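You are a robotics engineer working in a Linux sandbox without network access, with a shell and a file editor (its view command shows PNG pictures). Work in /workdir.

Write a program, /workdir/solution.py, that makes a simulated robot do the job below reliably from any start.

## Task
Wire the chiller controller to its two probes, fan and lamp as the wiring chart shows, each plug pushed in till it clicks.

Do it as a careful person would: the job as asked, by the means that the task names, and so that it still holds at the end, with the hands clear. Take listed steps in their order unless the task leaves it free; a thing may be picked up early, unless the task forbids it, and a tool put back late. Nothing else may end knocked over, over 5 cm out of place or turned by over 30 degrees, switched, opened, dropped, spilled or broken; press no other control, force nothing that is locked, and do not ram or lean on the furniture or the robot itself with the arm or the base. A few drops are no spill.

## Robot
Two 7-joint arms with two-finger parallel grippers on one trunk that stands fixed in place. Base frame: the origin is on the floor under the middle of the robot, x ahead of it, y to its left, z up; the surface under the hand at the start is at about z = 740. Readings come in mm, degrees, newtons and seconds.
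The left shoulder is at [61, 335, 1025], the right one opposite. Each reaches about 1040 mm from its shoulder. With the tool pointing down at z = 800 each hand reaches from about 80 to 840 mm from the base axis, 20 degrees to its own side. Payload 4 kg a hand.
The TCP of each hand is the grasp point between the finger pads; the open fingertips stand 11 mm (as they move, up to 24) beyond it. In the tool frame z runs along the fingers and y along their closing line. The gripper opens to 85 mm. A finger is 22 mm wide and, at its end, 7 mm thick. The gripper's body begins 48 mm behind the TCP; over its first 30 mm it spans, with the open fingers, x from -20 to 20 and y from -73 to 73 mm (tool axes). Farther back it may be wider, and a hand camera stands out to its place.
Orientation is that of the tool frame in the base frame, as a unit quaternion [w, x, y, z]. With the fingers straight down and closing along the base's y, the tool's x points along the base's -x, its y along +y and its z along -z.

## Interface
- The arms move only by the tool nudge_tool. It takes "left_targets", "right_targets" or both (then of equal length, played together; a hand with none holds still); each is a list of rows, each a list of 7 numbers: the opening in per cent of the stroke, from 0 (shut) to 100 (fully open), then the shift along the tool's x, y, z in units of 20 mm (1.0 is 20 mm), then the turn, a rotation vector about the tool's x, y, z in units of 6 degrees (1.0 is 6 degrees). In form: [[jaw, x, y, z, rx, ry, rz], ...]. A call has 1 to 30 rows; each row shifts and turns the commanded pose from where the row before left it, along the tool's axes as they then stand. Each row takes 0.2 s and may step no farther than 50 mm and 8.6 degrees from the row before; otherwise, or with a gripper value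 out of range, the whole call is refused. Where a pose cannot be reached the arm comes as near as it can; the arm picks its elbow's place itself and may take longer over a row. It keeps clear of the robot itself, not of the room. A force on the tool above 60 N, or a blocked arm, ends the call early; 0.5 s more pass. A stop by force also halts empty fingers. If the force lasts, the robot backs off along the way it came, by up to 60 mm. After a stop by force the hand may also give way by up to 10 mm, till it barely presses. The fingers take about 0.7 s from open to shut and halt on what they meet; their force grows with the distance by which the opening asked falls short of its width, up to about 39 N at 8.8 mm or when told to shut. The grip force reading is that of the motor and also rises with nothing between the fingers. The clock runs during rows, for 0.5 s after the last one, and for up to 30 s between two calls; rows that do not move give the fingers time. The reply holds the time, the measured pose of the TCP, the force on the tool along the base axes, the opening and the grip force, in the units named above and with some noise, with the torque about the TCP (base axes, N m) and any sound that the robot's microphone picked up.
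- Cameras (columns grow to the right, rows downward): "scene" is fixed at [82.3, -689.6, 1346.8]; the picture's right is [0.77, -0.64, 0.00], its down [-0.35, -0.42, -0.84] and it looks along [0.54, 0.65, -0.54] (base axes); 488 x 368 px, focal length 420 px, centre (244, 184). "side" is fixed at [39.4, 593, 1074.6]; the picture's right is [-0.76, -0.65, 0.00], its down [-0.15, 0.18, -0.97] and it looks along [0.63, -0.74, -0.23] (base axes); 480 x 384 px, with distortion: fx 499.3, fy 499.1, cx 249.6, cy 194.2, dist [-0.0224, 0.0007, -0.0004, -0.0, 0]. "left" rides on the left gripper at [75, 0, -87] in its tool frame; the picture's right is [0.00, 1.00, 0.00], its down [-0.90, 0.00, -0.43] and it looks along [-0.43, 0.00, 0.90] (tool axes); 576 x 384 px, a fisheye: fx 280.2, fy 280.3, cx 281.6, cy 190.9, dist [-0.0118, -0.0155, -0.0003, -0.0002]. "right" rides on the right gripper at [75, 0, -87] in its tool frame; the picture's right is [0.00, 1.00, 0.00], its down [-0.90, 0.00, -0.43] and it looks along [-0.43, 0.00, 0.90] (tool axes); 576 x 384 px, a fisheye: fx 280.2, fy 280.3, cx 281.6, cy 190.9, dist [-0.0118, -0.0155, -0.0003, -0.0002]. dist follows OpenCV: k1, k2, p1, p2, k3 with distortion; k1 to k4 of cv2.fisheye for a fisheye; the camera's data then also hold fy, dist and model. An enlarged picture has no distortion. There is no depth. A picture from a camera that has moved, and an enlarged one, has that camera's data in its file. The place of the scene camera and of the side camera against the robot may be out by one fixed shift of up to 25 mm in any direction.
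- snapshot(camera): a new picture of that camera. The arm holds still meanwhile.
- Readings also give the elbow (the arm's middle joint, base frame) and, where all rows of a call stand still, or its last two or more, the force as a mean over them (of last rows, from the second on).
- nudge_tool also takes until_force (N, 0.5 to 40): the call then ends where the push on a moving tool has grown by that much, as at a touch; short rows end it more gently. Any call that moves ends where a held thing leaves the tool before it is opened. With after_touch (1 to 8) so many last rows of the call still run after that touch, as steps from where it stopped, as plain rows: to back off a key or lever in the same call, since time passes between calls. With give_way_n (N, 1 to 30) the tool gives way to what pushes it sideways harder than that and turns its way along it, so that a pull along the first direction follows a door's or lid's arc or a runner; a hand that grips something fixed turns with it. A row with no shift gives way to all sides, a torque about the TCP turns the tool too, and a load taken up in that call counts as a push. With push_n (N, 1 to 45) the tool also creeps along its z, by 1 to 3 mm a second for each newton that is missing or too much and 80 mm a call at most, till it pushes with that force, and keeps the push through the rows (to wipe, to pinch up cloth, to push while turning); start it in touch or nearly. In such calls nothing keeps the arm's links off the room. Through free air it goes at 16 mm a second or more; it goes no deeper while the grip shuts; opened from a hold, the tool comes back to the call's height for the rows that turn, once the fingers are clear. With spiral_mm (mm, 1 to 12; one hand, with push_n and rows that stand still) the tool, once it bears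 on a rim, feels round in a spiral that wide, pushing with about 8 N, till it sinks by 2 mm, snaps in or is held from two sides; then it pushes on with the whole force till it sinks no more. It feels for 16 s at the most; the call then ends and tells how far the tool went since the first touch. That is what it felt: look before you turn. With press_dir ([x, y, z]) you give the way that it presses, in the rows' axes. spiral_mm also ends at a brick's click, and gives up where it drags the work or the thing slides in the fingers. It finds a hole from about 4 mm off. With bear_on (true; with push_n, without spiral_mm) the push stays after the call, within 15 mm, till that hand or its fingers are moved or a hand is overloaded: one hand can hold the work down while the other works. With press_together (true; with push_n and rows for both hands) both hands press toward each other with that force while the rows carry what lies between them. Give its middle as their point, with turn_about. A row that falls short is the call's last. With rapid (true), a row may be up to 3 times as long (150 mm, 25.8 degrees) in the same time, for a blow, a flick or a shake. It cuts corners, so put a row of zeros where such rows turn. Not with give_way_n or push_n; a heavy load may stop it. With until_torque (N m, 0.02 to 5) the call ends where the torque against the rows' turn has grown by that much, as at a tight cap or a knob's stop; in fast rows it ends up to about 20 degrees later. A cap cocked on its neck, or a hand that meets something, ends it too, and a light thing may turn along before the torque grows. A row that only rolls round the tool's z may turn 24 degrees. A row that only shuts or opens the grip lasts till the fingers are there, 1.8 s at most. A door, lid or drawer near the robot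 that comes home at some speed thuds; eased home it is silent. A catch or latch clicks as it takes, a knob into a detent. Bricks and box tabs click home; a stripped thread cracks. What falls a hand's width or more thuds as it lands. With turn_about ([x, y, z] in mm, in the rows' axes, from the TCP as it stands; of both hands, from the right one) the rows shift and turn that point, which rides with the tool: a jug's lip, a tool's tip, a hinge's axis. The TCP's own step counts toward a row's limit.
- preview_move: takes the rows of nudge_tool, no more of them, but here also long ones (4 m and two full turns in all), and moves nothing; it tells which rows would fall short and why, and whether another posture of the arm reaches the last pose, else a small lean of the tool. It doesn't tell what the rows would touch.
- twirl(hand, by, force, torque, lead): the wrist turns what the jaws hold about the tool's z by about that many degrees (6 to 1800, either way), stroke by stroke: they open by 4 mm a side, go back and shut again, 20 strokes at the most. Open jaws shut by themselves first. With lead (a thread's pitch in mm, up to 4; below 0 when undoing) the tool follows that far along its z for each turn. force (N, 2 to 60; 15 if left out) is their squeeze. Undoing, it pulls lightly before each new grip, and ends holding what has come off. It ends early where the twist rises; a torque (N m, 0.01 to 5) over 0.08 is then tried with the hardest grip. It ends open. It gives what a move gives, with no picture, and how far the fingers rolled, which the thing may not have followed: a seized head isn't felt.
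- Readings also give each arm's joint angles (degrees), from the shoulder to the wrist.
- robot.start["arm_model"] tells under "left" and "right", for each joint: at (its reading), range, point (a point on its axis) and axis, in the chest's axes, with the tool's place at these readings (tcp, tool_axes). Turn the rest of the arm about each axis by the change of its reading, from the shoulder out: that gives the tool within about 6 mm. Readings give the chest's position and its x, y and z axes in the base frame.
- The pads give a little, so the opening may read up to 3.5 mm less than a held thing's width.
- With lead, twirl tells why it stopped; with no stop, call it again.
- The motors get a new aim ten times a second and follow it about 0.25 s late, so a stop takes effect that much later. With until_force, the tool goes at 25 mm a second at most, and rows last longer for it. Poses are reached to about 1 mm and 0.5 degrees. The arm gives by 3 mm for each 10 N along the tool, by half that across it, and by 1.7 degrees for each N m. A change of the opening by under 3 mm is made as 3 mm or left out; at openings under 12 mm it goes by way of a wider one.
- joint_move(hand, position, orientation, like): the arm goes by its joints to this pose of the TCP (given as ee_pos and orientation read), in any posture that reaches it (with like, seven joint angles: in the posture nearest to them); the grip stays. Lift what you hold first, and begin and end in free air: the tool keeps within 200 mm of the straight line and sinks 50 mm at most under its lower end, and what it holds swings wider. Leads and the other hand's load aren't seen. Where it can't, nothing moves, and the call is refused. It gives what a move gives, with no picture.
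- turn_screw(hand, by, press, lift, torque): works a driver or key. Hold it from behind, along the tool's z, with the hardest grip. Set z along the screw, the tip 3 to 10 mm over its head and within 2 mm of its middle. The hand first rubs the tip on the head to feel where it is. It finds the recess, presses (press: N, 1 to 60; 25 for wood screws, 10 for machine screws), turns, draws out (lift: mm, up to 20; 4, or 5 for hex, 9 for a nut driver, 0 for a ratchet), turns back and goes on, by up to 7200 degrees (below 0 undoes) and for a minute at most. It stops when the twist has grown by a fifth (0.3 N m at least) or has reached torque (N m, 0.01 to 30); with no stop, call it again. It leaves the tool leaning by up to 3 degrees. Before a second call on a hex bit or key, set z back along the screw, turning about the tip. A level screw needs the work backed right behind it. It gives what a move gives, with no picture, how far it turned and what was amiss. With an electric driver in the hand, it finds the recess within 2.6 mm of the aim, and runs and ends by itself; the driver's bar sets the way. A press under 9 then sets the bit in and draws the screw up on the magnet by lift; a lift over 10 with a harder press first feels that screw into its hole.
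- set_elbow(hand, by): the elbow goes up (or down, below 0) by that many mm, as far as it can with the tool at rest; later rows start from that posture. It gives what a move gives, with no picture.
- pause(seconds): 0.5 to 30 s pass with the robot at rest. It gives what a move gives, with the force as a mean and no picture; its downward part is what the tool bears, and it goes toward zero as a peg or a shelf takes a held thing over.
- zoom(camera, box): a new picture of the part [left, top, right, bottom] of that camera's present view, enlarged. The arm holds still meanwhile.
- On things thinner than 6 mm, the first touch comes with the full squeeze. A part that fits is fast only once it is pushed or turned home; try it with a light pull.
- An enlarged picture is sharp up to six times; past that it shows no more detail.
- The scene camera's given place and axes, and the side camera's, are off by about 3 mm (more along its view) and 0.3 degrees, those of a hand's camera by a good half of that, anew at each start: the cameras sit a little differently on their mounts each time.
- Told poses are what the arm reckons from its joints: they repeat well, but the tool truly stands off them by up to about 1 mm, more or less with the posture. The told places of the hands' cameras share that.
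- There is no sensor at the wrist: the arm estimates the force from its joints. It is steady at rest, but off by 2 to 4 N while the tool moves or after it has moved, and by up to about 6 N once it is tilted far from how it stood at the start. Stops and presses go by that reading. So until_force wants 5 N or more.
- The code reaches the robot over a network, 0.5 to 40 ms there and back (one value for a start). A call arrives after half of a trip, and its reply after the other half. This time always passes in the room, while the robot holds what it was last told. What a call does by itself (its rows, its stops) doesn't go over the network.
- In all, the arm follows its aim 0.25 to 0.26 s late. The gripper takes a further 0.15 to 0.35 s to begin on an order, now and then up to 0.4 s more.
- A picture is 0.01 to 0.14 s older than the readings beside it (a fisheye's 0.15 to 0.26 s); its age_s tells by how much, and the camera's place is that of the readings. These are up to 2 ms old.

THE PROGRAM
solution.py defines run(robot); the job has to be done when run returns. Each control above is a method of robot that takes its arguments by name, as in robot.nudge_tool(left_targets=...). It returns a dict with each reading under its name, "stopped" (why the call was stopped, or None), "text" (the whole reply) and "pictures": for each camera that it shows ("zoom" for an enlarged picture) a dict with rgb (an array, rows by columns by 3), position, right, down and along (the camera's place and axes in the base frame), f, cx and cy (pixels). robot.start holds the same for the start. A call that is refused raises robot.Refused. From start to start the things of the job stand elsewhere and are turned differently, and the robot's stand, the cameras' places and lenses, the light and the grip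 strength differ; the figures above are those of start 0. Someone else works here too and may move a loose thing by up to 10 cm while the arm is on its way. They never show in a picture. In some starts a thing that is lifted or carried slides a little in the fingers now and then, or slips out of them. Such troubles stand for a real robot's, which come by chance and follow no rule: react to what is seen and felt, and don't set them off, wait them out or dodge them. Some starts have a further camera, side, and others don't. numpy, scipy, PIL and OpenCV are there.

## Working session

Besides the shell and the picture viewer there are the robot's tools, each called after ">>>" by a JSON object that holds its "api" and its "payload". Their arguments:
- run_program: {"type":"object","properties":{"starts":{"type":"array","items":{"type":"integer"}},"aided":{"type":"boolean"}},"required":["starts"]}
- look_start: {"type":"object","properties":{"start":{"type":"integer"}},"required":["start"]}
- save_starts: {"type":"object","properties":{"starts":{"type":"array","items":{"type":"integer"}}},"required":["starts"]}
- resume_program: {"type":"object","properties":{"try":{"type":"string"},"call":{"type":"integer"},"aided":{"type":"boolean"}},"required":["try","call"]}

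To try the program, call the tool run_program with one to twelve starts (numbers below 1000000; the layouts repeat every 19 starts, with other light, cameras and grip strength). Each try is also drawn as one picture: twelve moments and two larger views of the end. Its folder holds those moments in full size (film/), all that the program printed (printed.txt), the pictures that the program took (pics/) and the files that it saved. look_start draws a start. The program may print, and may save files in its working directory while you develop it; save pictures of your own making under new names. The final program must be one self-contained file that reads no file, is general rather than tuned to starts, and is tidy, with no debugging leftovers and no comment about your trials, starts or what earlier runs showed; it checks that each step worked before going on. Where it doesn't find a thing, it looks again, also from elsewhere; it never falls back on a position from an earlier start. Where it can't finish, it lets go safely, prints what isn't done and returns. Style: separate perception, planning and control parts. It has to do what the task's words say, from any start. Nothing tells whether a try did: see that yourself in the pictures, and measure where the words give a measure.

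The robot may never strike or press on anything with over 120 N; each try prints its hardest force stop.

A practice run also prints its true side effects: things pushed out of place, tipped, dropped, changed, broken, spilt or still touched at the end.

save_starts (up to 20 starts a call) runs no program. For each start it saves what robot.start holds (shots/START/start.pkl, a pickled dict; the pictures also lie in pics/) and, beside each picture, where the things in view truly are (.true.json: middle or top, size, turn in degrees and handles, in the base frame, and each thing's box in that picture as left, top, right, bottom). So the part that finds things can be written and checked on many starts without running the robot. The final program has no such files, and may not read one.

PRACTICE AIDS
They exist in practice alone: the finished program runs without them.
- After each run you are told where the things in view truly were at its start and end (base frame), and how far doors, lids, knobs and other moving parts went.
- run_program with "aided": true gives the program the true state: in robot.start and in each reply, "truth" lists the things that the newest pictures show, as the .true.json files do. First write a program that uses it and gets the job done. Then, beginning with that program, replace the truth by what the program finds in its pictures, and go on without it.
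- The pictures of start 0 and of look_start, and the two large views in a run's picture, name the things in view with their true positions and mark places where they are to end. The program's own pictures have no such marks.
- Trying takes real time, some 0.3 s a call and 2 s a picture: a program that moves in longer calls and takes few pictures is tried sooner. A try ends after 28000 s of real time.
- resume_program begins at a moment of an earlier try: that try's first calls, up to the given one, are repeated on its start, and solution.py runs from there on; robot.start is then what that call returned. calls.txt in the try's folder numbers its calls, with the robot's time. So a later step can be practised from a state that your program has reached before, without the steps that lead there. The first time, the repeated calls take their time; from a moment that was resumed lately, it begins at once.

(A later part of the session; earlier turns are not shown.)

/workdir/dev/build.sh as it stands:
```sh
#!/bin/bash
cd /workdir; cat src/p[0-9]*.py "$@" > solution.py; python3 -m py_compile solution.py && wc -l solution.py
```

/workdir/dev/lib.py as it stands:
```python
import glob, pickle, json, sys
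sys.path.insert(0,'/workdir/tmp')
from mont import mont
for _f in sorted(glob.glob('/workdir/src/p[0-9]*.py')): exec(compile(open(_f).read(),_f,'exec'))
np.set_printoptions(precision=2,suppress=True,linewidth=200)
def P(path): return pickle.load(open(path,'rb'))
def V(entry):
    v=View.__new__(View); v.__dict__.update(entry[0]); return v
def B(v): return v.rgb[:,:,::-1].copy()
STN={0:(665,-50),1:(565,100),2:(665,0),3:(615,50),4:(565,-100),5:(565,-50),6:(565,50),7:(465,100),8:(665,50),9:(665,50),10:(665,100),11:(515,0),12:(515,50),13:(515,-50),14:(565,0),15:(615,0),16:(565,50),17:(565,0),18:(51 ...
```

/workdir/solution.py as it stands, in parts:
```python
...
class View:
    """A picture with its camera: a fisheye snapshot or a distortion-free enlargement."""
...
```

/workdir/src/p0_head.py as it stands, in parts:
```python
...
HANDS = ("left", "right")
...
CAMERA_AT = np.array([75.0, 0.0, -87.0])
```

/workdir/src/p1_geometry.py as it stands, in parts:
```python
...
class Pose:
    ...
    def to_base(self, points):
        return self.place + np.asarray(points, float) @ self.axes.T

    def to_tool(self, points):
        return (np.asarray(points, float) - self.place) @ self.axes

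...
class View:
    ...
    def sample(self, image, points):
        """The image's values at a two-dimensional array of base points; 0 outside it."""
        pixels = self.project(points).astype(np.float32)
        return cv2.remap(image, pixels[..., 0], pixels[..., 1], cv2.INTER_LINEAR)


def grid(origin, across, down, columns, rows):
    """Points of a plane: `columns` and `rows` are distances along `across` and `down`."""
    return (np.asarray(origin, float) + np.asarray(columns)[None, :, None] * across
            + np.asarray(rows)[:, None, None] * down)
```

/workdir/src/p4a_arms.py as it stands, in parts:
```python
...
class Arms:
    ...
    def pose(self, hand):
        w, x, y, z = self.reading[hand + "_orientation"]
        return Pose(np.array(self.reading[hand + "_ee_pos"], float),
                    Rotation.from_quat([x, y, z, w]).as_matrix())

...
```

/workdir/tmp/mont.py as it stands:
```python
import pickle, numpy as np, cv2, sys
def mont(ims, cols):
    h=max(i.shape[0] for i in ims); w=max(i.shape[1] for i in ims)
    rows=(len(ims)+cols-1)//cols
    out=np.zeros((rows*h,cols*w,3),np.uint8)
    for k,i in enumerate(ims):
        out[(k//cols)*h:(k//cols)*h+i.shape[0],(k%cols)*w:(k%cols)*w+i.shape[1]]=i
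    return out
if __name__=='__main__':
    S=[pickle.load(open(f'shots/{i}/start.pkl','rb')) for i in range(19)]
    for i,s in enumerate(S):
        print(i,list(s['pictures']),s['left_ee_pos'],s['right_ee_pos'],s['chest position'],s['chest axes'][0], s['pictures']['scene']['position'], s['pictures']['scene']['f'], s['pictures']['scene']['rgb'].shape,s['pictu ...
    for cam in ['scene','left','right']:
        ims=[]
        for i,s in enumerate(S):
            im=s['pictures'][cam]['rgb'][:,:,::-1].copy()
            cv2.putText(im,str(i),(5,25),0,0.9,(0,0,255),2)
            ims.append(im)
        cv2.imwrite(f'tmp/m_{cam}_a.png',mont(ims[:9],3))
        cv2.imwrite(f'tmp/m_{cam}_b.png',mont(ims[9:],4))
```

>>> {"api": "run_program", "payload": {"starts": [0,1,2,3,4,5,6,7,8,9], "aided": true}}

```text
start 0: the program ran to its end; ended at 11 s after 24 calls; force stops 0; side effects: none; picture: runs/008_start0/film.png
truly, at the start (base frame, mm): green lead middle [472.0, -188.0, 743.0]; green plug middle [431.0, 66.0, 747.0], turned -89.0 degrees; green plug middle [514.0, -441.0, 747.0], turned -89.0 degrees; blue lead middle [520.0, 6.0, 743.0]; blue plug middle [528.0, 263.0, 747.0], turned -111.0 degrees; blue plug middle [510.0, -251.0, 747.0], turned -87.0 degrees; red lead middle [566.0, -161.0, 743.0]; red plug middle [540.0, 93.0, 747.0], turned -86.0 degrees; red plug middle [626.0, -411.0, 747.0], turned -99.0 degrees; yellow lead middle [608.0, -82.0, 743.0]; yellow plug middle [611.0, 175.0, 747.0], turned -89.0 degrees; yellow plug middle [580.0, -336.0, 747.0], turned -96.0 degrees
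truly, at the end (base frame, mm): green lead middle [472.0, -188.0, 743.0]; green plug middle [431.0, 66.0, 747.0], turned -89.0 degrees; green plug middle [514.0, -441.0, 747.0], turned -89.0 degrees; blue lead middle [520.0, 6.0, 743.0]; blue plug middle [528.0, 263.0, 747.0], turned -111.0 degrees; blue plug middle [510.0, -251.0, 747.0], turned -87.0 degrees; red lead middle [566.0, -161.0, 743.0]; red plug middle [540.0, 93.0, 747.0], turned -86.0 degrees; red plug middle [626.0, -411.0, 747.0], turned -99.0 degrees; yellow lead middle [608.0, -82.0, 743.0]; yellow plug middle [611.0, 175.0, 747.0], turned -89.0 degrees; yellow plug middle [580.0, -336.0, 747.0], turned -96.0 degrees; valve ball middle [618.0, -570.0, 766.0], turned 90.0 degrees; valve body middle [543.0, -609.0, 768.0], turned -90.0 degrees; valve ball middle [668.0, -570.0, 766.0], turned 90.0 degrees; pump plunger middle [653.0, -645.0, 785.0], turned 90.0 degrees
posture True 3.4 [-18.1, 49.8, -83.6, 74.9, 49.5, 94.7, 123.5]
posture True 5.1 [-31.8, 41.3, -72.7, 79.5, 38.9, 87.1, 141.7]
go True [('left', [-0.2, 0.0, -0.3], [-17.2, 34.9, -83.6, 106.9, 62.8, 69.1, 93.8]), ('right', [0.3, -0.5, 0.5], [-43.9, 20.5, -81.0, 114.8, 46.9, 48.9, 119.4])] None
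go True [('left', [-0.5, -0.3, -0.2], [10.4, 42.7, -72.6, 58.3, 70.2, 88.6, 116.3]), ('right', [-0.5, 0.0, -0.6], [-44.7, 41.9, -74.5, 79.9, 40.2, 87.3, 152.8])] None
go True [('left', [-0.7, -0.2, -0.3], [-32.7, 49.0, -86.3, 79.8, 49.0, 93.8, 132.7])] None

start 1: the program ran to its end; ended at 26 s after 24 calls; force stops 0; side effects: none; picture: runs/008_start1/film.png
truly, at the start (base frame, mm): green lead middle [451.0, -45.0, 744.0]; green plug middle [525.0, 198.0, 747.0], turned -117.0 degrees; green plug middle [398.0, -295.0, 747.0], turned -118.0 degrees; blue lead middle [358.0, 106.0, 743.0]; blue plug middle [346.0, 363.0, 747.0], turned -104.0 degrees; blue plug middle [367.0, -151.0, 747.0], turned -82.0 degrees; red lead middle [428.0, 18.0, 744.0]; red plug middle [409.0, 273.0, 747.0], turned -93.0 degrees; red plug middle [452.0, -238.0, 747.0], turned -82.0 degrees; yellow lead middle [478.0, 93.0, 743.0]; yellow plug middle [460.0, 347.0, 747.0], turned -85.0 degrees; yellow plug middle [509.0, -160.0, 747.0], turned -73.0 degrees
truly, at the end (base frame, mm): green lead middle [451.0, -45.0, 744.0]; green plug middle [525.0, 198.0, 747.0], turned -117.0 degrees; green plug middle [398.0, -295.0, 747.0], turned -118.0 degrees; blue lead middle [358.0, 106.0, 743.0]; blue plug middle [346.0, 363.0, 747.0], turned -104.0 degrees; blue plug middle [367.0, -151.0, 747.0], turned -82.0 degrees; red lead middle [428.0, 18.0, 744.0]; red plug middle [409.0, 273.0, 747.0], turned -93.0 degrees; red plug middle [452.0, -238.0, 747.0], turned -82.0 degrees; yellow lead middle [478.0, 93.0, 743.0]; yellow plug middle [460.0, 347.0, 747.0], turned -85.0 degrees; yellow plug middle [509.0, -160.0, 747.0], turned -73.0 degrees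; valve ball middle [518.0, -420.0, 766.0], turned 90.0 degrees; valve ball middle [568.0, -420.0, 766.0], turned 90.0 degrees; valve body middle [443.0, -459.0, 768.0], turned -90.0 degrees; pump plunger middle [553.0, -495.0, 785.0], turned 90.0 degrees
posture True 16.1 [-48.8, 35.5, -84.0, 95.2, 35.9, 82.1, 140.5]
posture True 20.4 [-19.0, 42.9, -84.9, 87.5, 42.7, 88.4, 114.3]
go True [('left', [-0.2, -0.3, -0.1], [-78.8, 18.9, -114.6, 126.6, 43.7, 47.6, 119.9]), ('right', [-0.3, -0.5, -0.2], [-10.0, 26.0, -82.1, 112.4, 55.5, 66.4, 85.5])] None
go True [('left', [0.5, 0.3, -0.2], [-22.5, 19.3, -72.5, 87.2, 44.1, 67.7, 124.2]), ('right', [-0.7, -0.3, 0.3], [-37.1, 43.1, -91.7, 93.6, 43.1, 88.6, 123.6])] None
go True [('left', [-0.7, 0.6, 0.3], [-61.7, 34.5, -80.3, 93.5, 34.1, 81.5, 157.8])] None

start 2: the program ran to its end; ended at 12 s after 24 calls; force stops 0; side effects: none; picture: runs/008_start2/film.png
truly, at the start (base frame, mm): green lead middle [453.0, -113.0, 743.0]; green plug middle [431.0, 144.0, 747.0], turned -92.0 degrees; green plug middle [475.0, -369.0, 747.0], turned -92.0 degrees; blue lead middle [480.0, -9.0, 743.0]; blue plug middle [480.0, 248.0, 747.0], turned -107.0 degrees; blue plug middle [477.0, -266.0, 747.0], turned -85.0 degrees; red lead middle [535.0, -82.0, 743.0]; red plug middle [531.0, 175.0, 747.0], turned -94.0 degrees; red plug middle [538.0, -339.0, 747.0], turned -84.0 degrees; yellow lead middle [618.0, 62.0, 743.0]; yellow plug middle [613.0, 319.0, 747.0], turned -92.0 degrees; yellow plug middle [622.0, -195.0, 747.0], turned -86.0 degrees
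truly, at the end (base frame, mm): green lead middle [453.0, -113.0, 743.0]; green plug middle [431.0, 144.0, 747.0], turned -92.0 degrees; green plug middle [475.0, -369.0, 747.0], turned -92.0 degrees; blue lead middle [480.0, -9.0, 743.0]; blue plug middle [480.0, 248.0, 747.0], turned -107.0 degrees; blue plug middle [477.0, -266.0, 747.0], turned -85.0 degrees; red lead middle [535.0, -82.0, 743.0]; red plug middle [531.0, 175.0, 747.0], turned -94.0 degrees; red plug middle [538.0, -339.0, 747.0], turned -84.0 degrees; yellow lead middle [618.0, 62.0, 743.0]; yellow plug middle [613.0, 319.0, 747.0], turned -92.0 degrees; yellow plug middle [622.0, -195.0, 747.0], turned -86.0 degrees; valve ball middle [618.0, -520.0, 766.0], turned 90.0 degrees; valve body middle [543.0, -559.0, 768.0], turned -90.0 degrees; valve ball middle [668.0, -520.0, 766.0], turned 90.0 degrees; pump plunger middle [653.0, -595.0, 785.0], turned 90.0 degrees
posture True 3.3 [-23.7, 40.8, -70.0, 77.8, 38.0, 86.8, 136.8]
posture True 5.4 [-24.1, 40.9, -70.1, 77.8, 37.8, 86.8, 137.4]
go True [('left', [-0.0, 0.1, -0.3], [-26.4, 20.8, -72.3, 111.5, 48.5, 52.0, 110.5]), ('right', [-0.1, 0.4, 0.6], [-27.1, 20.6, -72.7, 111.6, 48.3, 51.7, 111.1])] None
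go True [('left', [0.1, -0.2, 0.4], [3.6, 33.7, -61.1, 66.2, 56.3, 78.0, 121.2]), ('right', [-0.3, 0.3, -0.1], [-38.7, 42.1, -75.6, 80.4, 40.5, 87.6, 145.9])] None
go True [('left', [0.7, -0.3, 0.4], [-37.8, 40.3, -72.0, 80.2, 37.9, 86.0, 147.6])] None

start 3: the program ran to its end; ended at 11 s after 24 calls; force stops 0; side effects: none; picture: runs/008_start3/film.png
truly, at the start (base frame, mm): green lead middle [386.0, -12.0, 743.0]; green plug middle [376.0, 244.0, 747.0], turned -94.0 degrees; green plug middle [397.0, -269.0, 747.0], turned -95.0 degrees; blue lead middle [438.0, 109.0, 743.0]; blue plug middle [417.0, 365.0, 747.0], turned -102.0 degrees; blue plug middle [456.0, -148.0, 747.0], turned -80.0 degrees; red lead middle [546.0, -62.0, 743.0]; red plug middle [566.0, 194.0, 747.0], turned -99.0 degrees; red plug middle [525.0, -318.0, 747.0], turned -89.0 degrees; yellow lead middle [525.0, 77.0, 743.0]; yellow plug middle [534.0, 333.0, 747.0], turned -95.0 degrees; yellow plug middle [516.0, -180.0, 747.0], turned -89.0 degrees
truly, at the end (base frame, mm): green lead middle [386.0, -12.0, 743.0]; green plug middle [376.0, 244.0, 747.0], turned -94.0 degrees; green plug middle [397.0, -269.0, 747.0], turned -95.0 degrees; blue lead middle [438.0, 109.0, 743.0]; blue plug middle [417.0, 365.0, 747.0], turned -102.0 degrees; blue plug middle [456.0, -148.0, 747.0], turned -80.0 degrees; red lead middle [546.0, -62.0, 743.0]; red plug middle [566.0, 194.0, 747.0], turned -99.0 degrees; red plug middle [525.0, -318.0, 747.0], turned -89.0 degrees; yellow lead middle [525.0, 77.0, 743.0]; yellow plug middle [534.0, 333.0, 747.0], turned -95.0 degrees; yellow plug middle [516.0, -180.0, 747.0], turned -89.0 degrees; valve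 ball middle [568.0, -470.0, 766.0], turned 90.0 degrees; valve body middle [493.0, -509.0, 768.0], turned -90.0 degrees; valve ball middle [618.0, -470.0, 766.0], turned 90.0 degrees; pump plunger middle [603.0, -545.0, 785.0], turned 90.0 degrees
posture True 1.5 [-38.6, 36.8, -78.4, 89.7, 36.3, 83.2, 138.1]
posture True 4.9 [-23.4, 45.5, -86.2, 85.2, 45.2, 90.6, 119.7]
go True [('left', [-0.8, -0.1, -0.5], [-58.6, 15.1, -96.5, 121.7, 42.5, 46.1, 118.1]), ('right', [0.5, 0.1, -0.0], [-20.7, 28.9, -87.6, 113.7, 58.5, 65.8, 90.0])] None
go True [('left', [0.7, 0.4, -0.3], [-10.5, 25.7, -68.5, 80.0, 51.0, 73.1, 120.0]), ('right', [-0.6, 0.0, -0.2], [-39.4, 47.1, -92.6, 89.7, 46.9, 92.2, 127.7])] None
go True [('left', [0.3, -0.8, 0.7], [-51.9, 36.7, -78.0, 89.4, 36.0, 83.4, 152.0])] None

start 4: the program ran to its end; ended at 25 s after 24 calls; force stops 0; side effects: none; picture: runs/008_start4/film.png
truly, at the start (base frame, mm): green lead middle [350.0, -106.0, 743.0]; green plug middle [360.0, 150.0, 747.0], turned -98.0 degrees; green plug middle [341.0, -363.0, 747.0], turned -99.0 degrees; blue lead middle [393.0, -65.0, 743.0]; blue plug middle [392.0, 192.0, 747.0], turned -108.0 degrees; blue plug middle [392.0, -322.0, 747.0], turned -80.0 degrees; red lead middle [476.0, -250.0, 744.0]; red plug middle [423.0, -37.0, 747.0], turned -116.0 degrees; red plug middle [534.0, -484.0, 747.0], turned -58.0 degrees; yellow lead middle [489.0, -44.0, 744.0]; yellow plug middle [530.0, 208.0, 747.0], turned -100.0 degrees; yellow plug middle [434.0, -293.0, 747.0], turned -98.0 degrees; valve ball middle [518.0, -620.0, 766.0], turned 90.0 degrees; valve ball middle [568.0, -620.0, 766.0], turned 90.0 degrees; valve body middle [443.0, -659.0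, 768.0], turned -90.0 degrees; wiring chart middle [812.0, -8.0, 873.0], turned -74.0 degrees
truly, at the end (base frame, mm): green lead middle [350.0, -106.0, 743.0]; green plug middle [360.0, 150.0, 747.0], turned -98.0 degrees; green plug middle [341.0, -363.0, 747.0], turned -99.0 degrees; blue lead middle [393.0, -65.0, 743.0]; blue plug middle [392.0, 192.0, 747.0], turned -108.0 degrees; blue plug middle [392.0, -322.0, 747.0], turned -80.0 degrees; red lead middle [476.0, -250.0, 744.0]; red plug middle [423.0, -37.0, 747.0], turned -116.0 degrees; red plug middle [534.0, -484.0, 747.0], turned -58.0 degrees; yellow lead middle [489.0, -44.0, 744.0]; yellow plug middle [530.0, 208.0, 747.0], turned -100.0 degrees; yellow plug middle [434.0, -293.0, 747.0], turned -98.0 degrees; valve ball middle [518.0, -620.0, 766.0], turned 90.0 degrees; valve body middle [443.0, -659.0, 768.0], turned -90.0 degrees; valve ball middle [568.0, -620.0, 766.0], turned 90.0 degrees; pump plunger middle [553.0, -695.0, 785.0], turned 90.0 degrees
posture True 3.5 [-18.1, 41.7, -85.1, 89.3, 41.6, 87.4, 112.3]
posture True 18.8 [-53.1, 34.0, -85.9, 97.9, 34.6, 81.1, 141.9]
go True [('left', [0.1, 0.2, -0.0], [-7.1, 24.6, -81.3, 112.9, 54.5, 66.0, 83.6]), ('right', [-0.6, -0.2, -0.4], [-85.2, 21.4, -121.6, 129.0, 44.7, 49.0, 118.9])] None
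go True [('left', [0.4, 0.1, -0.7], [16.9, 35.7, -68.3, 67.4, 63.7, 88.6, 104.9]), ('right', [-0.5, -0.1, 0.2], [-66.0, 40.9, -91.6, 95.8, 41.1, 86.7, 151.1])] None
go True [('left', [-0.7, 0.4, -0.1], [-37.7, 39.6, -90.4, 96.1, 39.9, 85.2, 123.6])] None

start 5: the program ran to its end; ended at 10 s after 24 calls; force stops 0; side effects: none; picture: runs/008_start5/film.png
truly, at the start (base frame, mm): green lead middle [358.0, -107.0, 743.0]; green plug middle [339.0, 150.0, 747.0], turned -88.0 degrees; green plug middle [364.0, -363.0, 747.0], turned -86.0 degrees; blue lead middle [377.0, -10.0, 743.0]; blue plug middle [363.0, 247.0, 747.0], turned 86.0 degrees; blue plug middle [389.0, -267.0, 747.0], turned 91.0 degrees; red lead middle [466.0, -173.0, 743.0]; red plug middle [411.0, 78.0, 747.0], turned -84.0 degrees; red plug middle [519.0, -424.0, 747.0], turned -98.0 degrees; yellow lead middle [478.0, -50.0, 744.0]; yellow plug middle [473.0, 207.0, 747.0], turned -148.0 degrees; yellow plug middle [471.0, -307.0, 747.0], turned -94.0 degrees; wiring chart middle [751.0, -50.0, 873.0], turned -89.0 degrees; valve ball middle [518.0, -570.0, 766.0], turned 90.0 degrees; valve ball middle [568.0, -570.0, 766.0], turned 90.0 degrees
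truly, at the end (base frame, mm): green lead middle [358.0, -107.0, 743.0]; green plug middle [339.0, 150.0, 747.0], turned -88.0 degrees; green plug middle [364.0, -363.0, 747.0], turned -86.0 degrees; blue lead middle [377.0, -10.0, 743.0]; blue plug middle [363.0, 247.0, 747.0], turned 86.0 degrees; blue plug middle [389.0, -267.0, 747.0], turned 91.0 degrees; red lead middle [466.0, -173.0, 743.0]; red plug middle [411.0, 78.0, 747.0], turned -84.0 degrees; red plug middle [519.0, -424.0, 747.0], turned -98.0 degrees; yellow lead middle [478.0, -50.0, 744.0]; yellow plug middle [473.0, 207.0, 747.0], turned -148.0 degrees; yellow plug middle [471.0, -307.0, 747.0], turned -94.0 degrees; valve ball middle [518.0, -570.0, 766.0], turned 90.0 degrees; valve ball middle [568.0, -570.0, 766.0], turned 90.0 degrees; valve body middle [443.0, -609.0, 768.0], turned -90.0 degrees; pump plunger middle [553.0, -645.0, 785.0], turned 90.0 degrees
posture True 3.1 [-25.9, 42.6, -88.2, 90.9, 42.7, 88.1, 116.7]
posture True 4.6 [-43.6, 34.2, -82.5, 95.4, 34.4, 81.1, 136.8]
go True [('left', [-0.3, 0.5, 0.4], [-21.7, 24.0, -89.2, 116.7, 54.4, 63.6, 88.8]), ('right', [-0.1, 0.4, -0.1], [-70.2, 15.2, -111.2, 125.3, 42.6, 47.6, 114.8])] None
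go True [('left', [-0.5, 0.0, -0.5], [7.0, 33.8, -73.2, 73.2, 62.9, 85.9, 106.6]), ('right', [-0.6, -0.3, -0.3], [-58.7, 39.7, -89.5, 95.4, 39.8, 85.5, 145.8])] None
go True [('left', [-0.2, 0.5, 0.1], [-44.1, 42.1, -92.5, 95.4, 41.9, 87.3, 128.9])] None

start 6: the program ran to its end; ended at 12 s after 24 calls; force stops 0; side effects: none; picture: runs/008_start6/film.png
truly, at the start (base frame, mm): green lead middle [340.0, 31.0, 743.0]; green plug middle [355.0, 288.0, 747.0], turned -100.0 degrees; green plug middle [326.0, -226.0, 747.0], turned -100.0 degrees; blue lead middle [388.0, -21.0, 743.0]; blue plug middle [388.0, 236.0, 747.0], turned -107.0 degrees; blue plug middle [386.0, -278.0, 747.0], turned -85.0 degrees; red lead middle [516.0, 44.0, 743.0]; red plug middle [520.0, 301.0, 747.0], turned -96.0 degrees; red plug middle [509.0, -213.0, 747.0], turned -86.0 degrees; yellow lead middle [469.0, 78.0, 743.0]; yellow plug middle [488.0, 335.0, 747.0], turned -97.0 degrees; yellow plug middle [450.0, -178.0, 747.0], turned -91.0 degrees; wiring chart middle [831.0, 119.0, 873.0], turned -98.0 degrees
truly, at the end (base frame, mm): green lead middle [340.0, 31.0, 743.0]; green plug middle [355.0, 288.0, 747.0], turned -100.0 degrees; green plug middle [326.0, -226.0, 747.0], turned -100.0 degrees; blue lead middle [388.0, -21.0, 743.0]; blue plug middle [388.0, 236.0, 747.0], turned -107.0 degrees; blue plug middle [386.0, -278.0, 747.0], turned -85.0 degrees; red lead middle [516.0, 44.0, 743.0]; red plug middle [520.0, 301.0, 747.0], turned -96.0 degrees; red plug middle [509.0, -213.0, 747.0], turned -86.0 degrees; yellow lead middle [469.0, 78.0, 743.0]; yellow plug middle [488.0, 335.0, 747.0], turned -97.0 degrees; yellow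 plug middle [450.0, -178.0, 747.0], turned -91.0 degrees; valve ball middle [518.0, -470.0, 766.0], turned 90.0 degrees; valve body middle [443.0, -509.0, 768.0], turned -90.0 degrees; valve ball middle [568.0, -470.0, 766.0], turned 90.0 degrees; pump plunger middle [553.0, -545.0, 785.0], turned 90.0 degrees
posture True 3.5 [-45.1, 33.0, -84.0, 97.4, 33.1, 80.4, 136.2]
posture True 6.1 [-26.4, 32.6, -77.0, 93.3, 32.3, 80.5, 125.5]
go True [('left', [-0.2, -0.6, -0.1], [-73.3, 15.8, -116.7, 126.6, 42.6, 48.6, 112.6]), ('right', [-0.0, -0.8, -0.1], [-22.7, 11.1, -79.2, 118.3, 41.0, 52.1, 101.1])] None
go True [('left', [0.1, -0.7, 0.3], [-13.5, 19.0, -69.5, 86.3, 45.4, 70.0, 118.6]), ('right', [-0.5, 0.1, -0.6], [-46.6, 32.6, -83.9, 97.9, 33.0, 79.9, 137.2])] None
go True [('left', [0.2, 0.5, -0.2], [-60.3, 30.6, -80.7, 97.5, 30.5, 78.8, 154.3])] None

start 7: the program ran to its end; ended at 26 s after 24 calls; force stops 0; side effects: none; picture: runs/008_start7/film.png
truly, at the start (base frame, mm): green lead middle [246.0, 101.0, 743.0]; green plug middle [235.0, 358.0, 747.0], turned -94.0 degrees; green plug middle [257.0, -156.0, 747.0], turned -94.0 degrees; blue lead middle [311.0, 148.0, 743.0]; blue plug middle [309.0, 405.0, 747.0], turned -108.0 degrees; blue plug middle [312.0, -109.0, 747.0], turned -73.0 degrees; red lead middle [355.0, 46.0, 743.0]; red plug middle [338.0, 302.0, 747.0], turned -74.0 degrees; red plug middle [372.0, -211.0, 747.0], turned -78.0 degrees; yellow lead middle [368.0, 14.0, 744.0]; yellow plug middle [383.0, 251.0, 747.0], turned -113.0 degrees; yellow plug middle [315.0, -229.0, 747.0], turned -126.0 degrees; wiring chart middle [734.0, 137.0, 873.0], turned -84.0 degrees
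truly, at the end (base frame, mm): green lead middle [246.0, 101.0, 743.0]; green plug middle [235.0, 358.0, 747.0], turned -94.0 degrees; green plug middle [257.0, -156.0, 747.0], turned -94.0 degrees; blue lead middle [311.0, 148.0, 743.0]; blue plug middle [309.0, 405.0, 747.0], turned -108.0 degrees; blue plug middle [312.0, -109.0, 747.0], turned -73.0 degrees; red lead middle [355.0, 46.0, 743.0]; red plug middle [338.0, 302.0, 747.0], turned -74.0 degrees; red plug middle [372.0, -211.0, 747.0], turned -78.0 degrees; yellow lead middle [368.0, 14.0, 744.0]; yellow plug middle [383.0, 251.0, 747.0], turned -113.0 degrees; yellow plug middle [315.0, -229.0, 747.0], turned -126.0 degrees; valve ball middle [418.0, -420.0, 766.0], turned 90.0 degrees; valve body middle [343.0, -459.0, 768.0], turned -90.0 degrees; valve ball middle [468.0, -420.0, 766.0], turned 90.0 degrees; pump plunger middle [453.0, -495.0, 785.0], turned 90.0 degrees
posture True 15.3 [-68.7, 28.0, -102.4, 111.0, 27.9, 77.0, 137.7]
posture True 19.5 [-30.9, 24.0, -84.4, 104.2, 24.5, 74.9, 120.3]
go True [('left', [-0.3, 0.8, -0.5], [-96.2, 24.5, -150.0, 136.0, 39.5, 56.7, 105.4]), ('right', [-1.0, -0.1, -0.6], [-42.3, 2.7, -108.8, 122.1, 32.3, 52.9, 95.4])] None
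go True [('left', [0.5, -0.4, 0.7], [-90.7, 3.3, -133.1, 98.8, 26.6, 61.1, 129.6]), ('right', [0.0, 0.4, 0.1], [-52.9, 36.7, -106.0, 109.8, 35.3, 83.2, 118.6])] None
go True [('left', [-0.2, 0.2, 0.0], [-86.3, 28.3, -100.3, 109.8, 28.5, 77.5, 158.1])] None
SHORT green left [235.0, 358.0, 747.0] 290 left hand would fall short: row 2, 3, 4, 5, 6 (row 2: joint 4 at its end (1 is at the shoulder); short by 101.0 mm and 0.0 degrees; another posture of the arm reaches the last pose)

start 8: the program ran to its end; ended at 11 s after 24 calls; force stops 0; side effects: none; picture: runs/008_start8/film.png
truly, at the start (base frame, mm): green lead middle [424.0, -45.0, 743.0]; green plug middle [421.0, 212.0, 747.0], turned -96.0 degrees; green plug middle [428.0, -302.0, 747.0], turned -96.0 degrees; blue lead middle [626.0, -16.0, 743.0]; blue plug middle [637.0, 241.0, 747.0], turned -109.0 degrees; blue plug middle [613.0, -273.0, 747.0], turned -87.0 degrees; red lead middle [526.0, 94.0, 743.0]; red plug middle [513.0, 351.0, 747.0], turned -92.0 degrees; red plug middle [537.0, -162.0, 747.0], turned -82.0 degrees; yellow lead middle [566.0, -2.0, 743.0]; yellow plug middle [571.0, 255.0, 747.0], turned -94.0 degrees; yellow plug middle [561.0, -259.0, 747.0], turned -88.0 degrees
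truly, at the end (base frame, mm): green lead middle [424.0, -45.0, 743.0]; green plug middle [421.0, 212.0, 747.0], turned -96.0 degrees; green plug middle [428.0, -302.0, 747.0], turned -96.0 degrees; blue lead middle [626.0, -16.0, 743.0]; blue plug middle [637.0, 241.0, 747.0], turned -109.0 degrees; blue plug middle [613.0, -273.0, 747.0], turned -87.0 degrees; red lead middle [526.0, 94.0, 743.0]; red plug middle [513.0, 351.0, 747.0], turned -92.0 degrees; red plug middle [537.0, -162.0, 747.0], turned -82.0 degrees; yellow lead middle [566.0, -2.0, 743.0]; yellow plug middle [571.0, 255.0, 747.0], turned -94.0 degrees; yellow plug middle [561.0, -259.0, 747.0], turned -88.0 degrees; valve ball middle [618.0, -470.0, 766.0], turned 90.0 degrees; valve body middle [543.0, -509.0, 768.0], turned -90.0 degrees; valve ball middle [668.0, -470.0, 766.0], turned 90.0 degrees; pump plunger middle [653.0, -545.0, 785.0], turned 90.0 degrees
posture True 2.4 [-31.1, 41.0, -72.5, 79.5, 38.7, 86.8, 141.4]
posture True 5.1 [-19.0, 49.8, -83.9, 75.3, 49.7, 94.9, 124.2]
go True [('left', [-0.7, 0.5, -0.4], [-41.9, 20.1, -79.8, 114.9, 47.0, 48.6, 118.3]), ('right', [-0.1, -0.1, -0.2], [-18.8, 34.7, -84.4, 107.6, 62.9, 68.7, 94.2])] None
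go True [('left', [0.2, 0.3, 0.3], [-6.2, 31.6, -65.3, 71.2, 54.3, 75.4, 124.3]), ('right', [-0.4, -0.2, -0.1], [-33.5, 50.9, -89.3, 79.7, 51.2, 95.9, 132.1])] None
go True [('left', [0.4, -0.4, 0.8], [-43.6, 41.2, -73.3, 79.7, 39.2, 86.9, 152.9])] None

start 9: the program ran to its end; ended at 10 s after 24 calls; force stops 0; side effects: none; picture: runs/008_start9/film.png
truly, at the start (base frame, mm): green lead middle [447.0, -24.0, 743.0]; green plug middle [435.0, 233.0, 747.0], turned -125.0 degrees; green plug middle [441.0, -281.0, 747.0], turned -109.0 degrees; blue lead middle [470.0, 83.0, 743.0]; blue plug middle [468.0, 340.0, 747.0], turned -108.0 degrees; blue plug middle [470.0, -174.0, 747.0], turned -85.0 degrees; red lead middle [586.0, -103.0, 744.0]; red plug middle [544.0, 147.0, 747.0], turned -26.0 degrees; red plug middle [606.0, -358.0, 747.0], turned -83.0 degrees; yellow lead middle [570.0, -47.0, 743.0]; yellow plug middle [578.0, 192.0, 747.0], turned -96.0 degrees; yellow plug middle [517.0, -292.0, 747.0], turned -101.0 degrees; valve ball middle [618.0, -470.0, 766.0], turned 90.0 degrees; valve ball middle [668.0, -470.0, 766.0], turned 90.0 degrees; valve body middle [543.0, -509.0, 768.0], turned -90.0 degrees
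truly, at the end (base frame, mm): green lead middle [447.0, -24.0, 743.0]; green plug middle [435.0, 233.0, 747.0], turned -125.0 degrees; green plug middle [441.0, -281.0, 747.0], turned -109.0 degrees; blue lead middle [470.0, 83.0, 743.0]; blue plug middle [468.0, 340.0, 747.0], turned -108.0 degrees; blue plug middle [470.0, -174.0, 747.0], turned -85.0 degrees; red lead middle [586.0, -103.0, 744.0]; red plug middle [544.0, 147.0, 747.0], turned -26.0 degrees; red plug middle [606.0, -358.0, 747.0], turned -83.0 degrees; yellow lead middle [570.0, -47.0, 743.0]; yellow plug middle [578.0, 192.0, 747.0], turned -96.0 degrees; yellow plug middle [517.0, -292.0, 747.0], turned -101.0 degrees; valve ball middle [618.0, -470.0, 766.0], turned 90.0 degrees; valve body middle [543.0, -509.0, 768.0], turned -90.0 degrees; valve ball middle [668.0, -470.0, 766.0], turned 90.0 degrees; pump plunger middle [653.0, -545.0, 785.0], turned 90.0 degrees
posture True 1.6 [-31.1, 40.9, -71.6, 79.0, 38.5, 86.5, 142.3]
posture True 4.0 [-18.2, 50.2, -83.5, 74.2, 49.8, 95.1, 124.6]
go True [('left', [-0.4, -0.4, -0.0], [-42.2, 20.8, -80.0, 114.4, 47.6, 48.9, 118.2]), ('right', [-0.1, 0.6, 0.2], [-18.0, 35.9, -84.6, 106.6, 63.6, 69.9, 94.1])] None
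go True [('left', [0.1, 0.5, -0.3], [-7.0, 32.0, -66.0, 71.3, 54.8, 75.1, 124.4]), ('right', [-0.2, 0.2, 0.0], [-32.8, 50.9, -88.8, 79.0, 51.3, 95.7, 132.2])] None
go True [('left', [-0.6, 0.9, -0.1], [-43.8, 41.9, -73.7, 79.0, 39.8, 87.4, 153.3])] None
```

```bash
cd /workdir
cat >> dev/lib.py <<'E'
def V(entry):
    v=View.__new__(View); v.__dict__.update(entry[0]); return v
def B(v): return v.rgb[:,:,::-1].copy()
STN={0:(665,-50),1:(565,100),2:(665,0),3:(615,50),4:(565,-100),5:(565,-50),6:(565,50),7:(465,100),8:(665,50),9:(665,50),10:(665,100),11:(515,0),12:(515,50),13:(515,-50),14:(565,0),15:(615,0),16:(565,50),17:(565,0),18:(515,50)}
E
python3 - <<'E'
exec(open('dev/lib.py').read())
ims=[]
for k in (1,4,7):
    D=P(f'runs/008_start{k}/D.pkl')
    ims+=[cv2.resize(B(V(D[n])),None,fx=0.7,fy=0.7,interpolation=cv2.INTER_AREA) for n in ('fing_left','row0_right','row1_right','chartz')]
cv2.imwrite('tmp/v.png',mont(ims,4))
E
```

```text
(no output)
```

View /workdir/tmp/v.png

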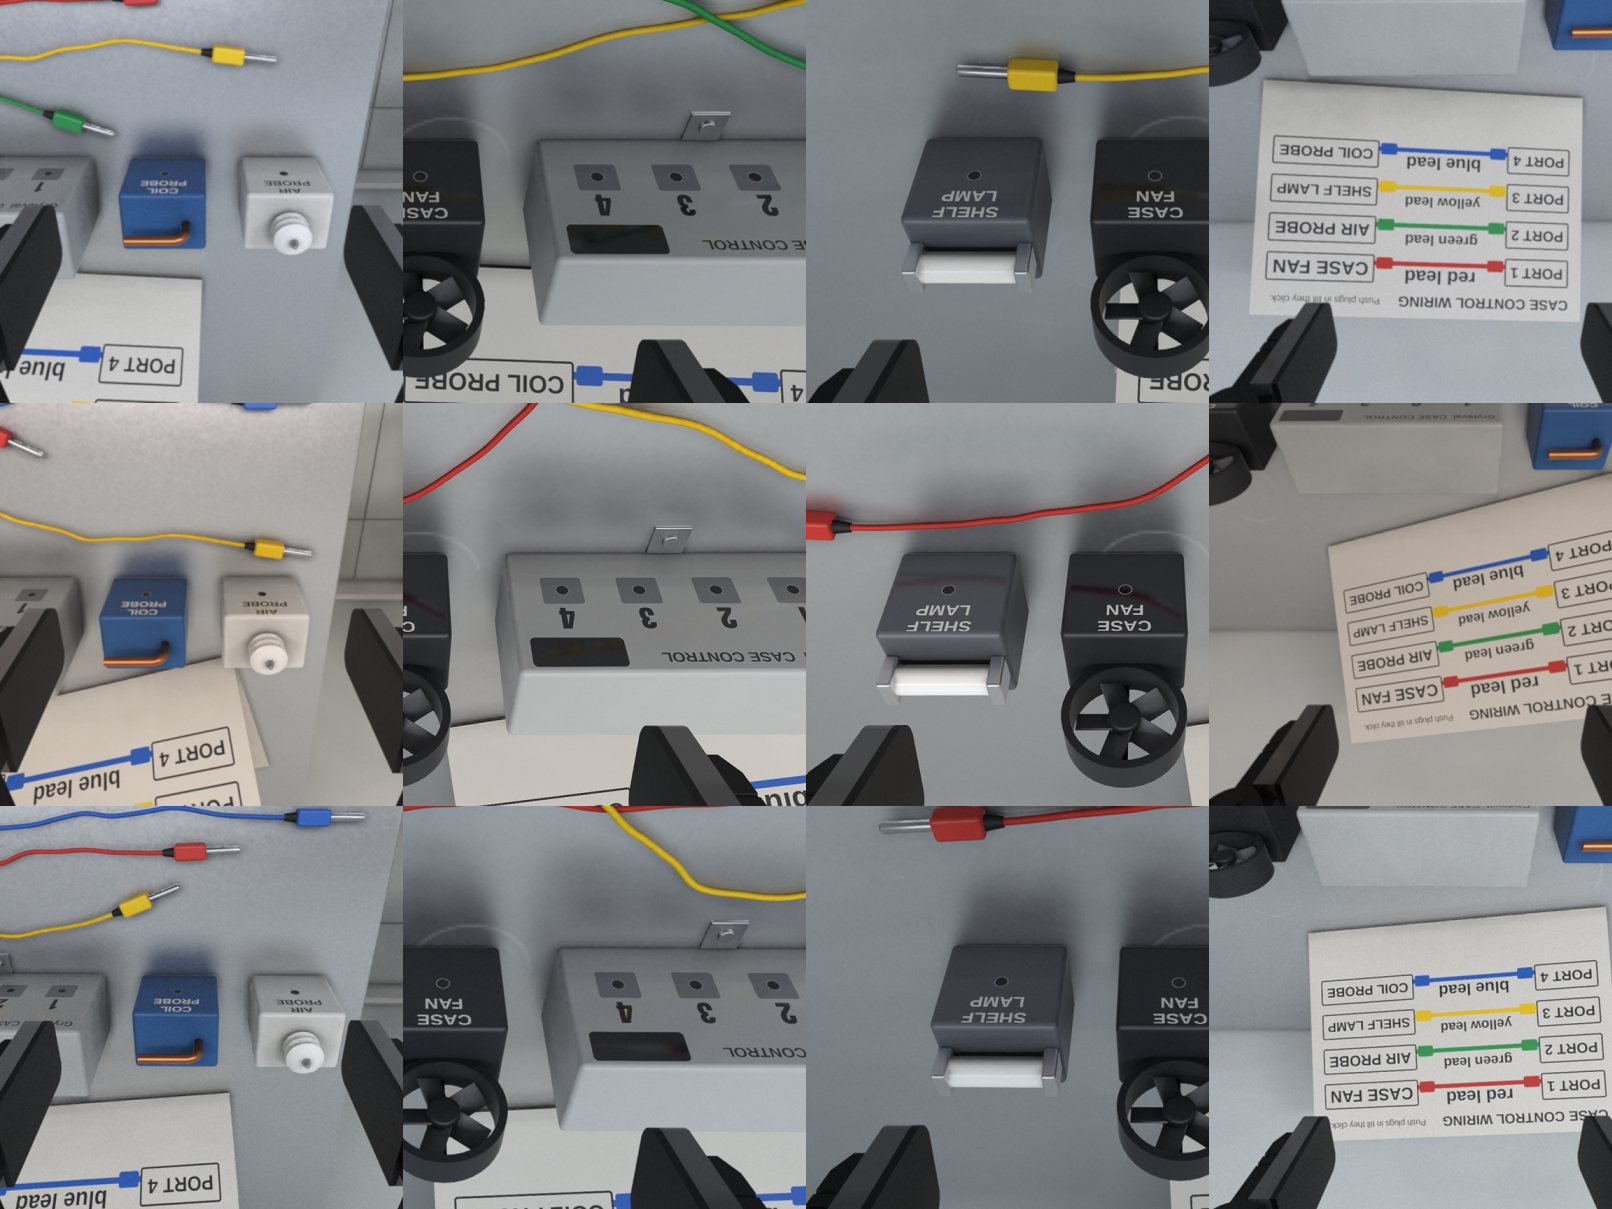

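```bash
cd /workdir; python3 - <<'E'
exec(open('dev/lib.py').read())
ims=[]
for k in (1,4,7,8):
    D=P(f'runs/008_start{k}/D.pkl')
    e=D['fing_left']; v=V(e); pose=Pose(e[1],e[2]); w=e[3]
    # rectify on the pad's near face x=11
    pts=pose.to_base(grid([11,0,0],np.array([0,1.,0]),np.array([0,0,-1.]),np.arange(-65,65,0.15),np.arange(-20,20,0.15)))
    im=v.sample(v.rgb,pts)[:,:,::-1].copy()
    im=(255*(im/255.)**0.6).astype(np.uint8)
    for y in (-w/2-7,-w/2,w/2,w/2+7): cv2.circle(im,(int((y+65)/.15),int((20-11)/.15)),2,(0,0,255),-1)
    ims.append(im)
cv2.imwrite('tmp/v.png',mont(ims,2))
E
```

```text
(no output)
```

View /workdir/tmp/v.png

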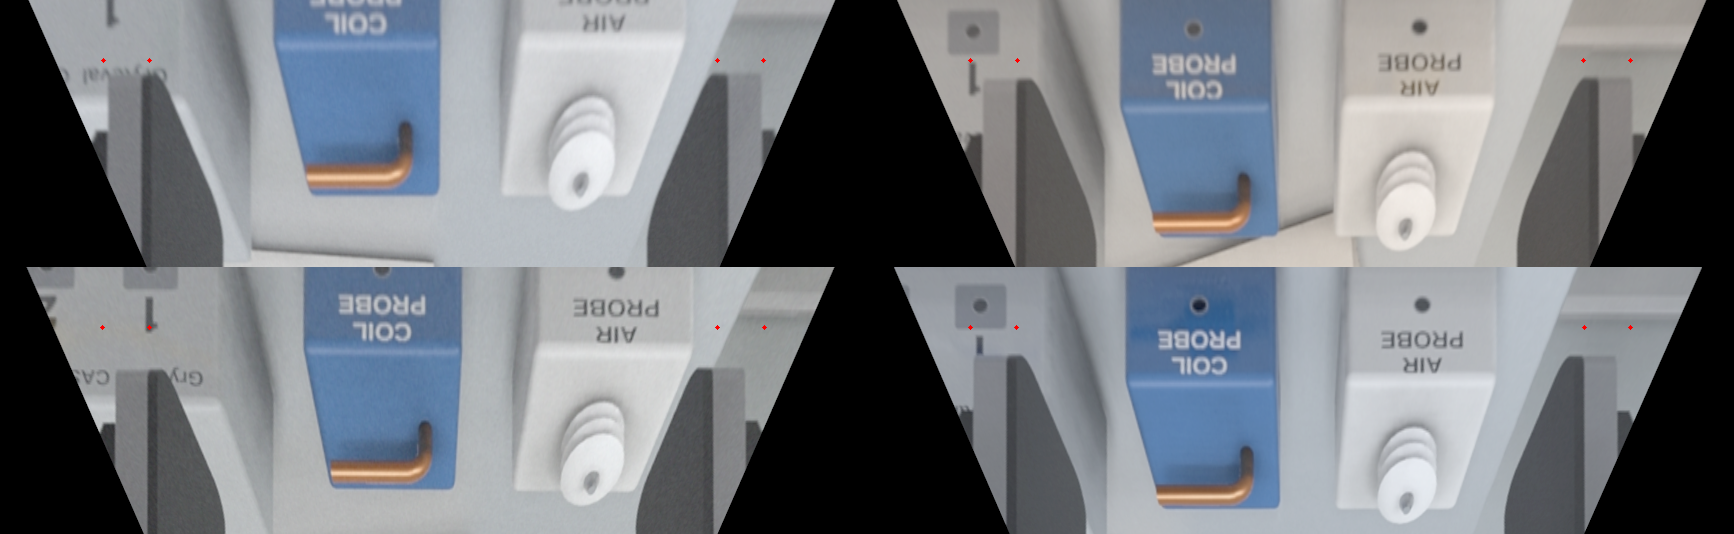

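```bash
cd /workdir; cat > tmp/fing.py <<'E'
exec(open('dev/lib.py').read())
from scipy.optimize import minimize
def finger_edges(w, tip):
    # (points, direction from dark to bright) in tool frame
    pts=[];out=[]
    for s in (-1,1):
        y=s*w/2
        for z in np.linspace(tip-16,tip-2,8):
            pts.append([-11,y,z]); out.append([0,-s,0])      # far edge of the inner face
            pts.append([11,y+s*1.2,z]); out.append([0,s,0])  # rubber / pad
        for x in np.linspace(-9,9,8):
            pts.append([x,y,tip]); out.append([0,0,1])
        for yy in np.linspace(1,6,6):
            pts.append([11,y+s*yy,tip]); out.append([0,0,1])
    return np.array(pts,float),np.array(out,float)
def fit(v,pose,w,tip=11):
    pts,out=finger_edges(w,tip)
    g=np.log(v.rgb.astype(np.float32).mean(2)+12)
    pxmm=v.focal[0]/125
    def score(img,d,e):
        d=np.atleast_2d(d)
        a=pose.to_base(pts[None]+out[None]*e-d[:,None]); b=pose.to_base(pts[None]-out[None]*e-d[:,None])
        return np.clip(v.sample(img,a)-v.sample(img,b),-0.2,0.7).mean(1)
    r=np.arange(-8,8.1,1.0); G=np.stack(np.meshgrid(r,r,r),-1).reshape(-1,3)
    s=score(cv2.GaussianBlur(g,(0,0),0.4*pxmm),G,0.8); d=G[s.argmax()]
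    img=cv2.GaussianBlur(g,(0,0),max(0.8,0.15*pxmm))
    for st in (0.3,0.1):
        G=d+np.stack(np.meshgrid(*[np.arange(-5,6)*st]*3),-1).reshape(-1,3)
        s=score(img,G,0.35); d=G[s.argmax()]
    return d,s.max()
if __name__=='__main__':
    A=[]
    for k in range(38):
        s=P(f'shots/{k}/start.pkl')
        for h in HANDS:
            w,x,y,z=s[h+'_orientation']; pose=Pose(np.array(s[h+'_ee_pos']),Rotation.from_quat([x,y,z,w]).as_matrix())
            v=View(s['pictures'][h]); d,sc=fit(v,pose,s[h+'_grip_width']); cam=pose.to_tool(v.place)-CAMERA_AT
            A.append(np.r_[d,d+cam,cam])
            if k<10:
                e=P(f'runs/008_start{k}/D.pkl')['fing_'+h]; p2=Pose(e[1],e[2]); d2,sc2=fit(V(e),p2,e[3])
                print(k,h,d+cam,round(float(sc),2),d2+p2.to_tool(V(e).place)-CAMERA_AT,round(float(sc2),2))
    A=np.array(A); print(np.median(A,0),A.mean(0),A.std(0))
E
python3 tmp/fing.py
```

```text
0 left [0.33 0.88 2.05] 0.31 [ 0.4   0.85 -1.8 ] 0.43
0 right [-0.17  1.6   1.25] 0.25 [0.13 1.7  4.06] 0.41
1 left [0.02 0.28 0.25] 0.24 [ 0.15  0.25 -1.6 ] 0.43
1 right [ 2.8 -0.5  3.2] 0.31 [ 2.9  -0.63 -0.4 ] 0.44
2 left [-0.7   1.55  2.1 ] 0.28 [-0.83  1.58 -1.55] 0.44
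2 right [-0.7 -0.3  3. ] 0.33 [-0.48  0.02 -1.15] 0.45
3 left [-1.12  0.22  1.15] 0.26 [-0.82 -0.08 -0.35] 0.42
3 right [-1.63  0.95 -0.05] 0.29 [-1.55  0.78 -1.5 ] 0.42
4 left [-0.2 -0.6 -0.2] 0.25 [-0.12 -0.6  -1.85] 0.4
4 right [-1.27  0.88  4.45] 0.29 [-1.07  0.9   0.35] 0.47
5 left [-0.1  0.5 -2.7] 0.33 [-0.1   0.57 -4.  ] 0.46
5 right [ 1.93 -0.    1.25] 0.29 [ 1.85  0.07 -2.8 ] 0.46
6 left [-1.4   1.65  1.6 ] 0.25 [-1.3   1.45  0.3 ] 0.41
6 right [-0.9  0.7  5.5] 0.3 [-0.9   0.48  1.5 ] 0.44
7 left [ 1.82  0.25 -0.15] 0.28 [ 2.   0.2 -1.2] 0.45
7 right [ 0.5 -0.5  1.3] 0.3 [ 0.55 -0.43  1.5 ] 0.41
8 left [0.88 0.28 2.45] 0.28 [ 1.15 -0.   -1.2 ] 0.42
8 right [ 1.5  1.4 -2.6] 0.27 [ 1.6  1.4 -3.5] 0.42
9 left [-2.2  0.1  4.6] 0.24 [-2.05 -0.05  3.4 ] 0.41
9 right [-0.4 -0.2 -3.2] 0.29 [-0.22 -0.18 -3.65] 0.43
[-0.35  0.25  2.35 -0.34  0.11  2.07  0.18  0.04 -0.3 ] [-0.39  0.15  2.27 -0.27  0.17  1.95  0.11  0.02 -0.32] [1.34 1.04 2.18 1.34 0.99 2.21 0.5  0.44 0.32]
```

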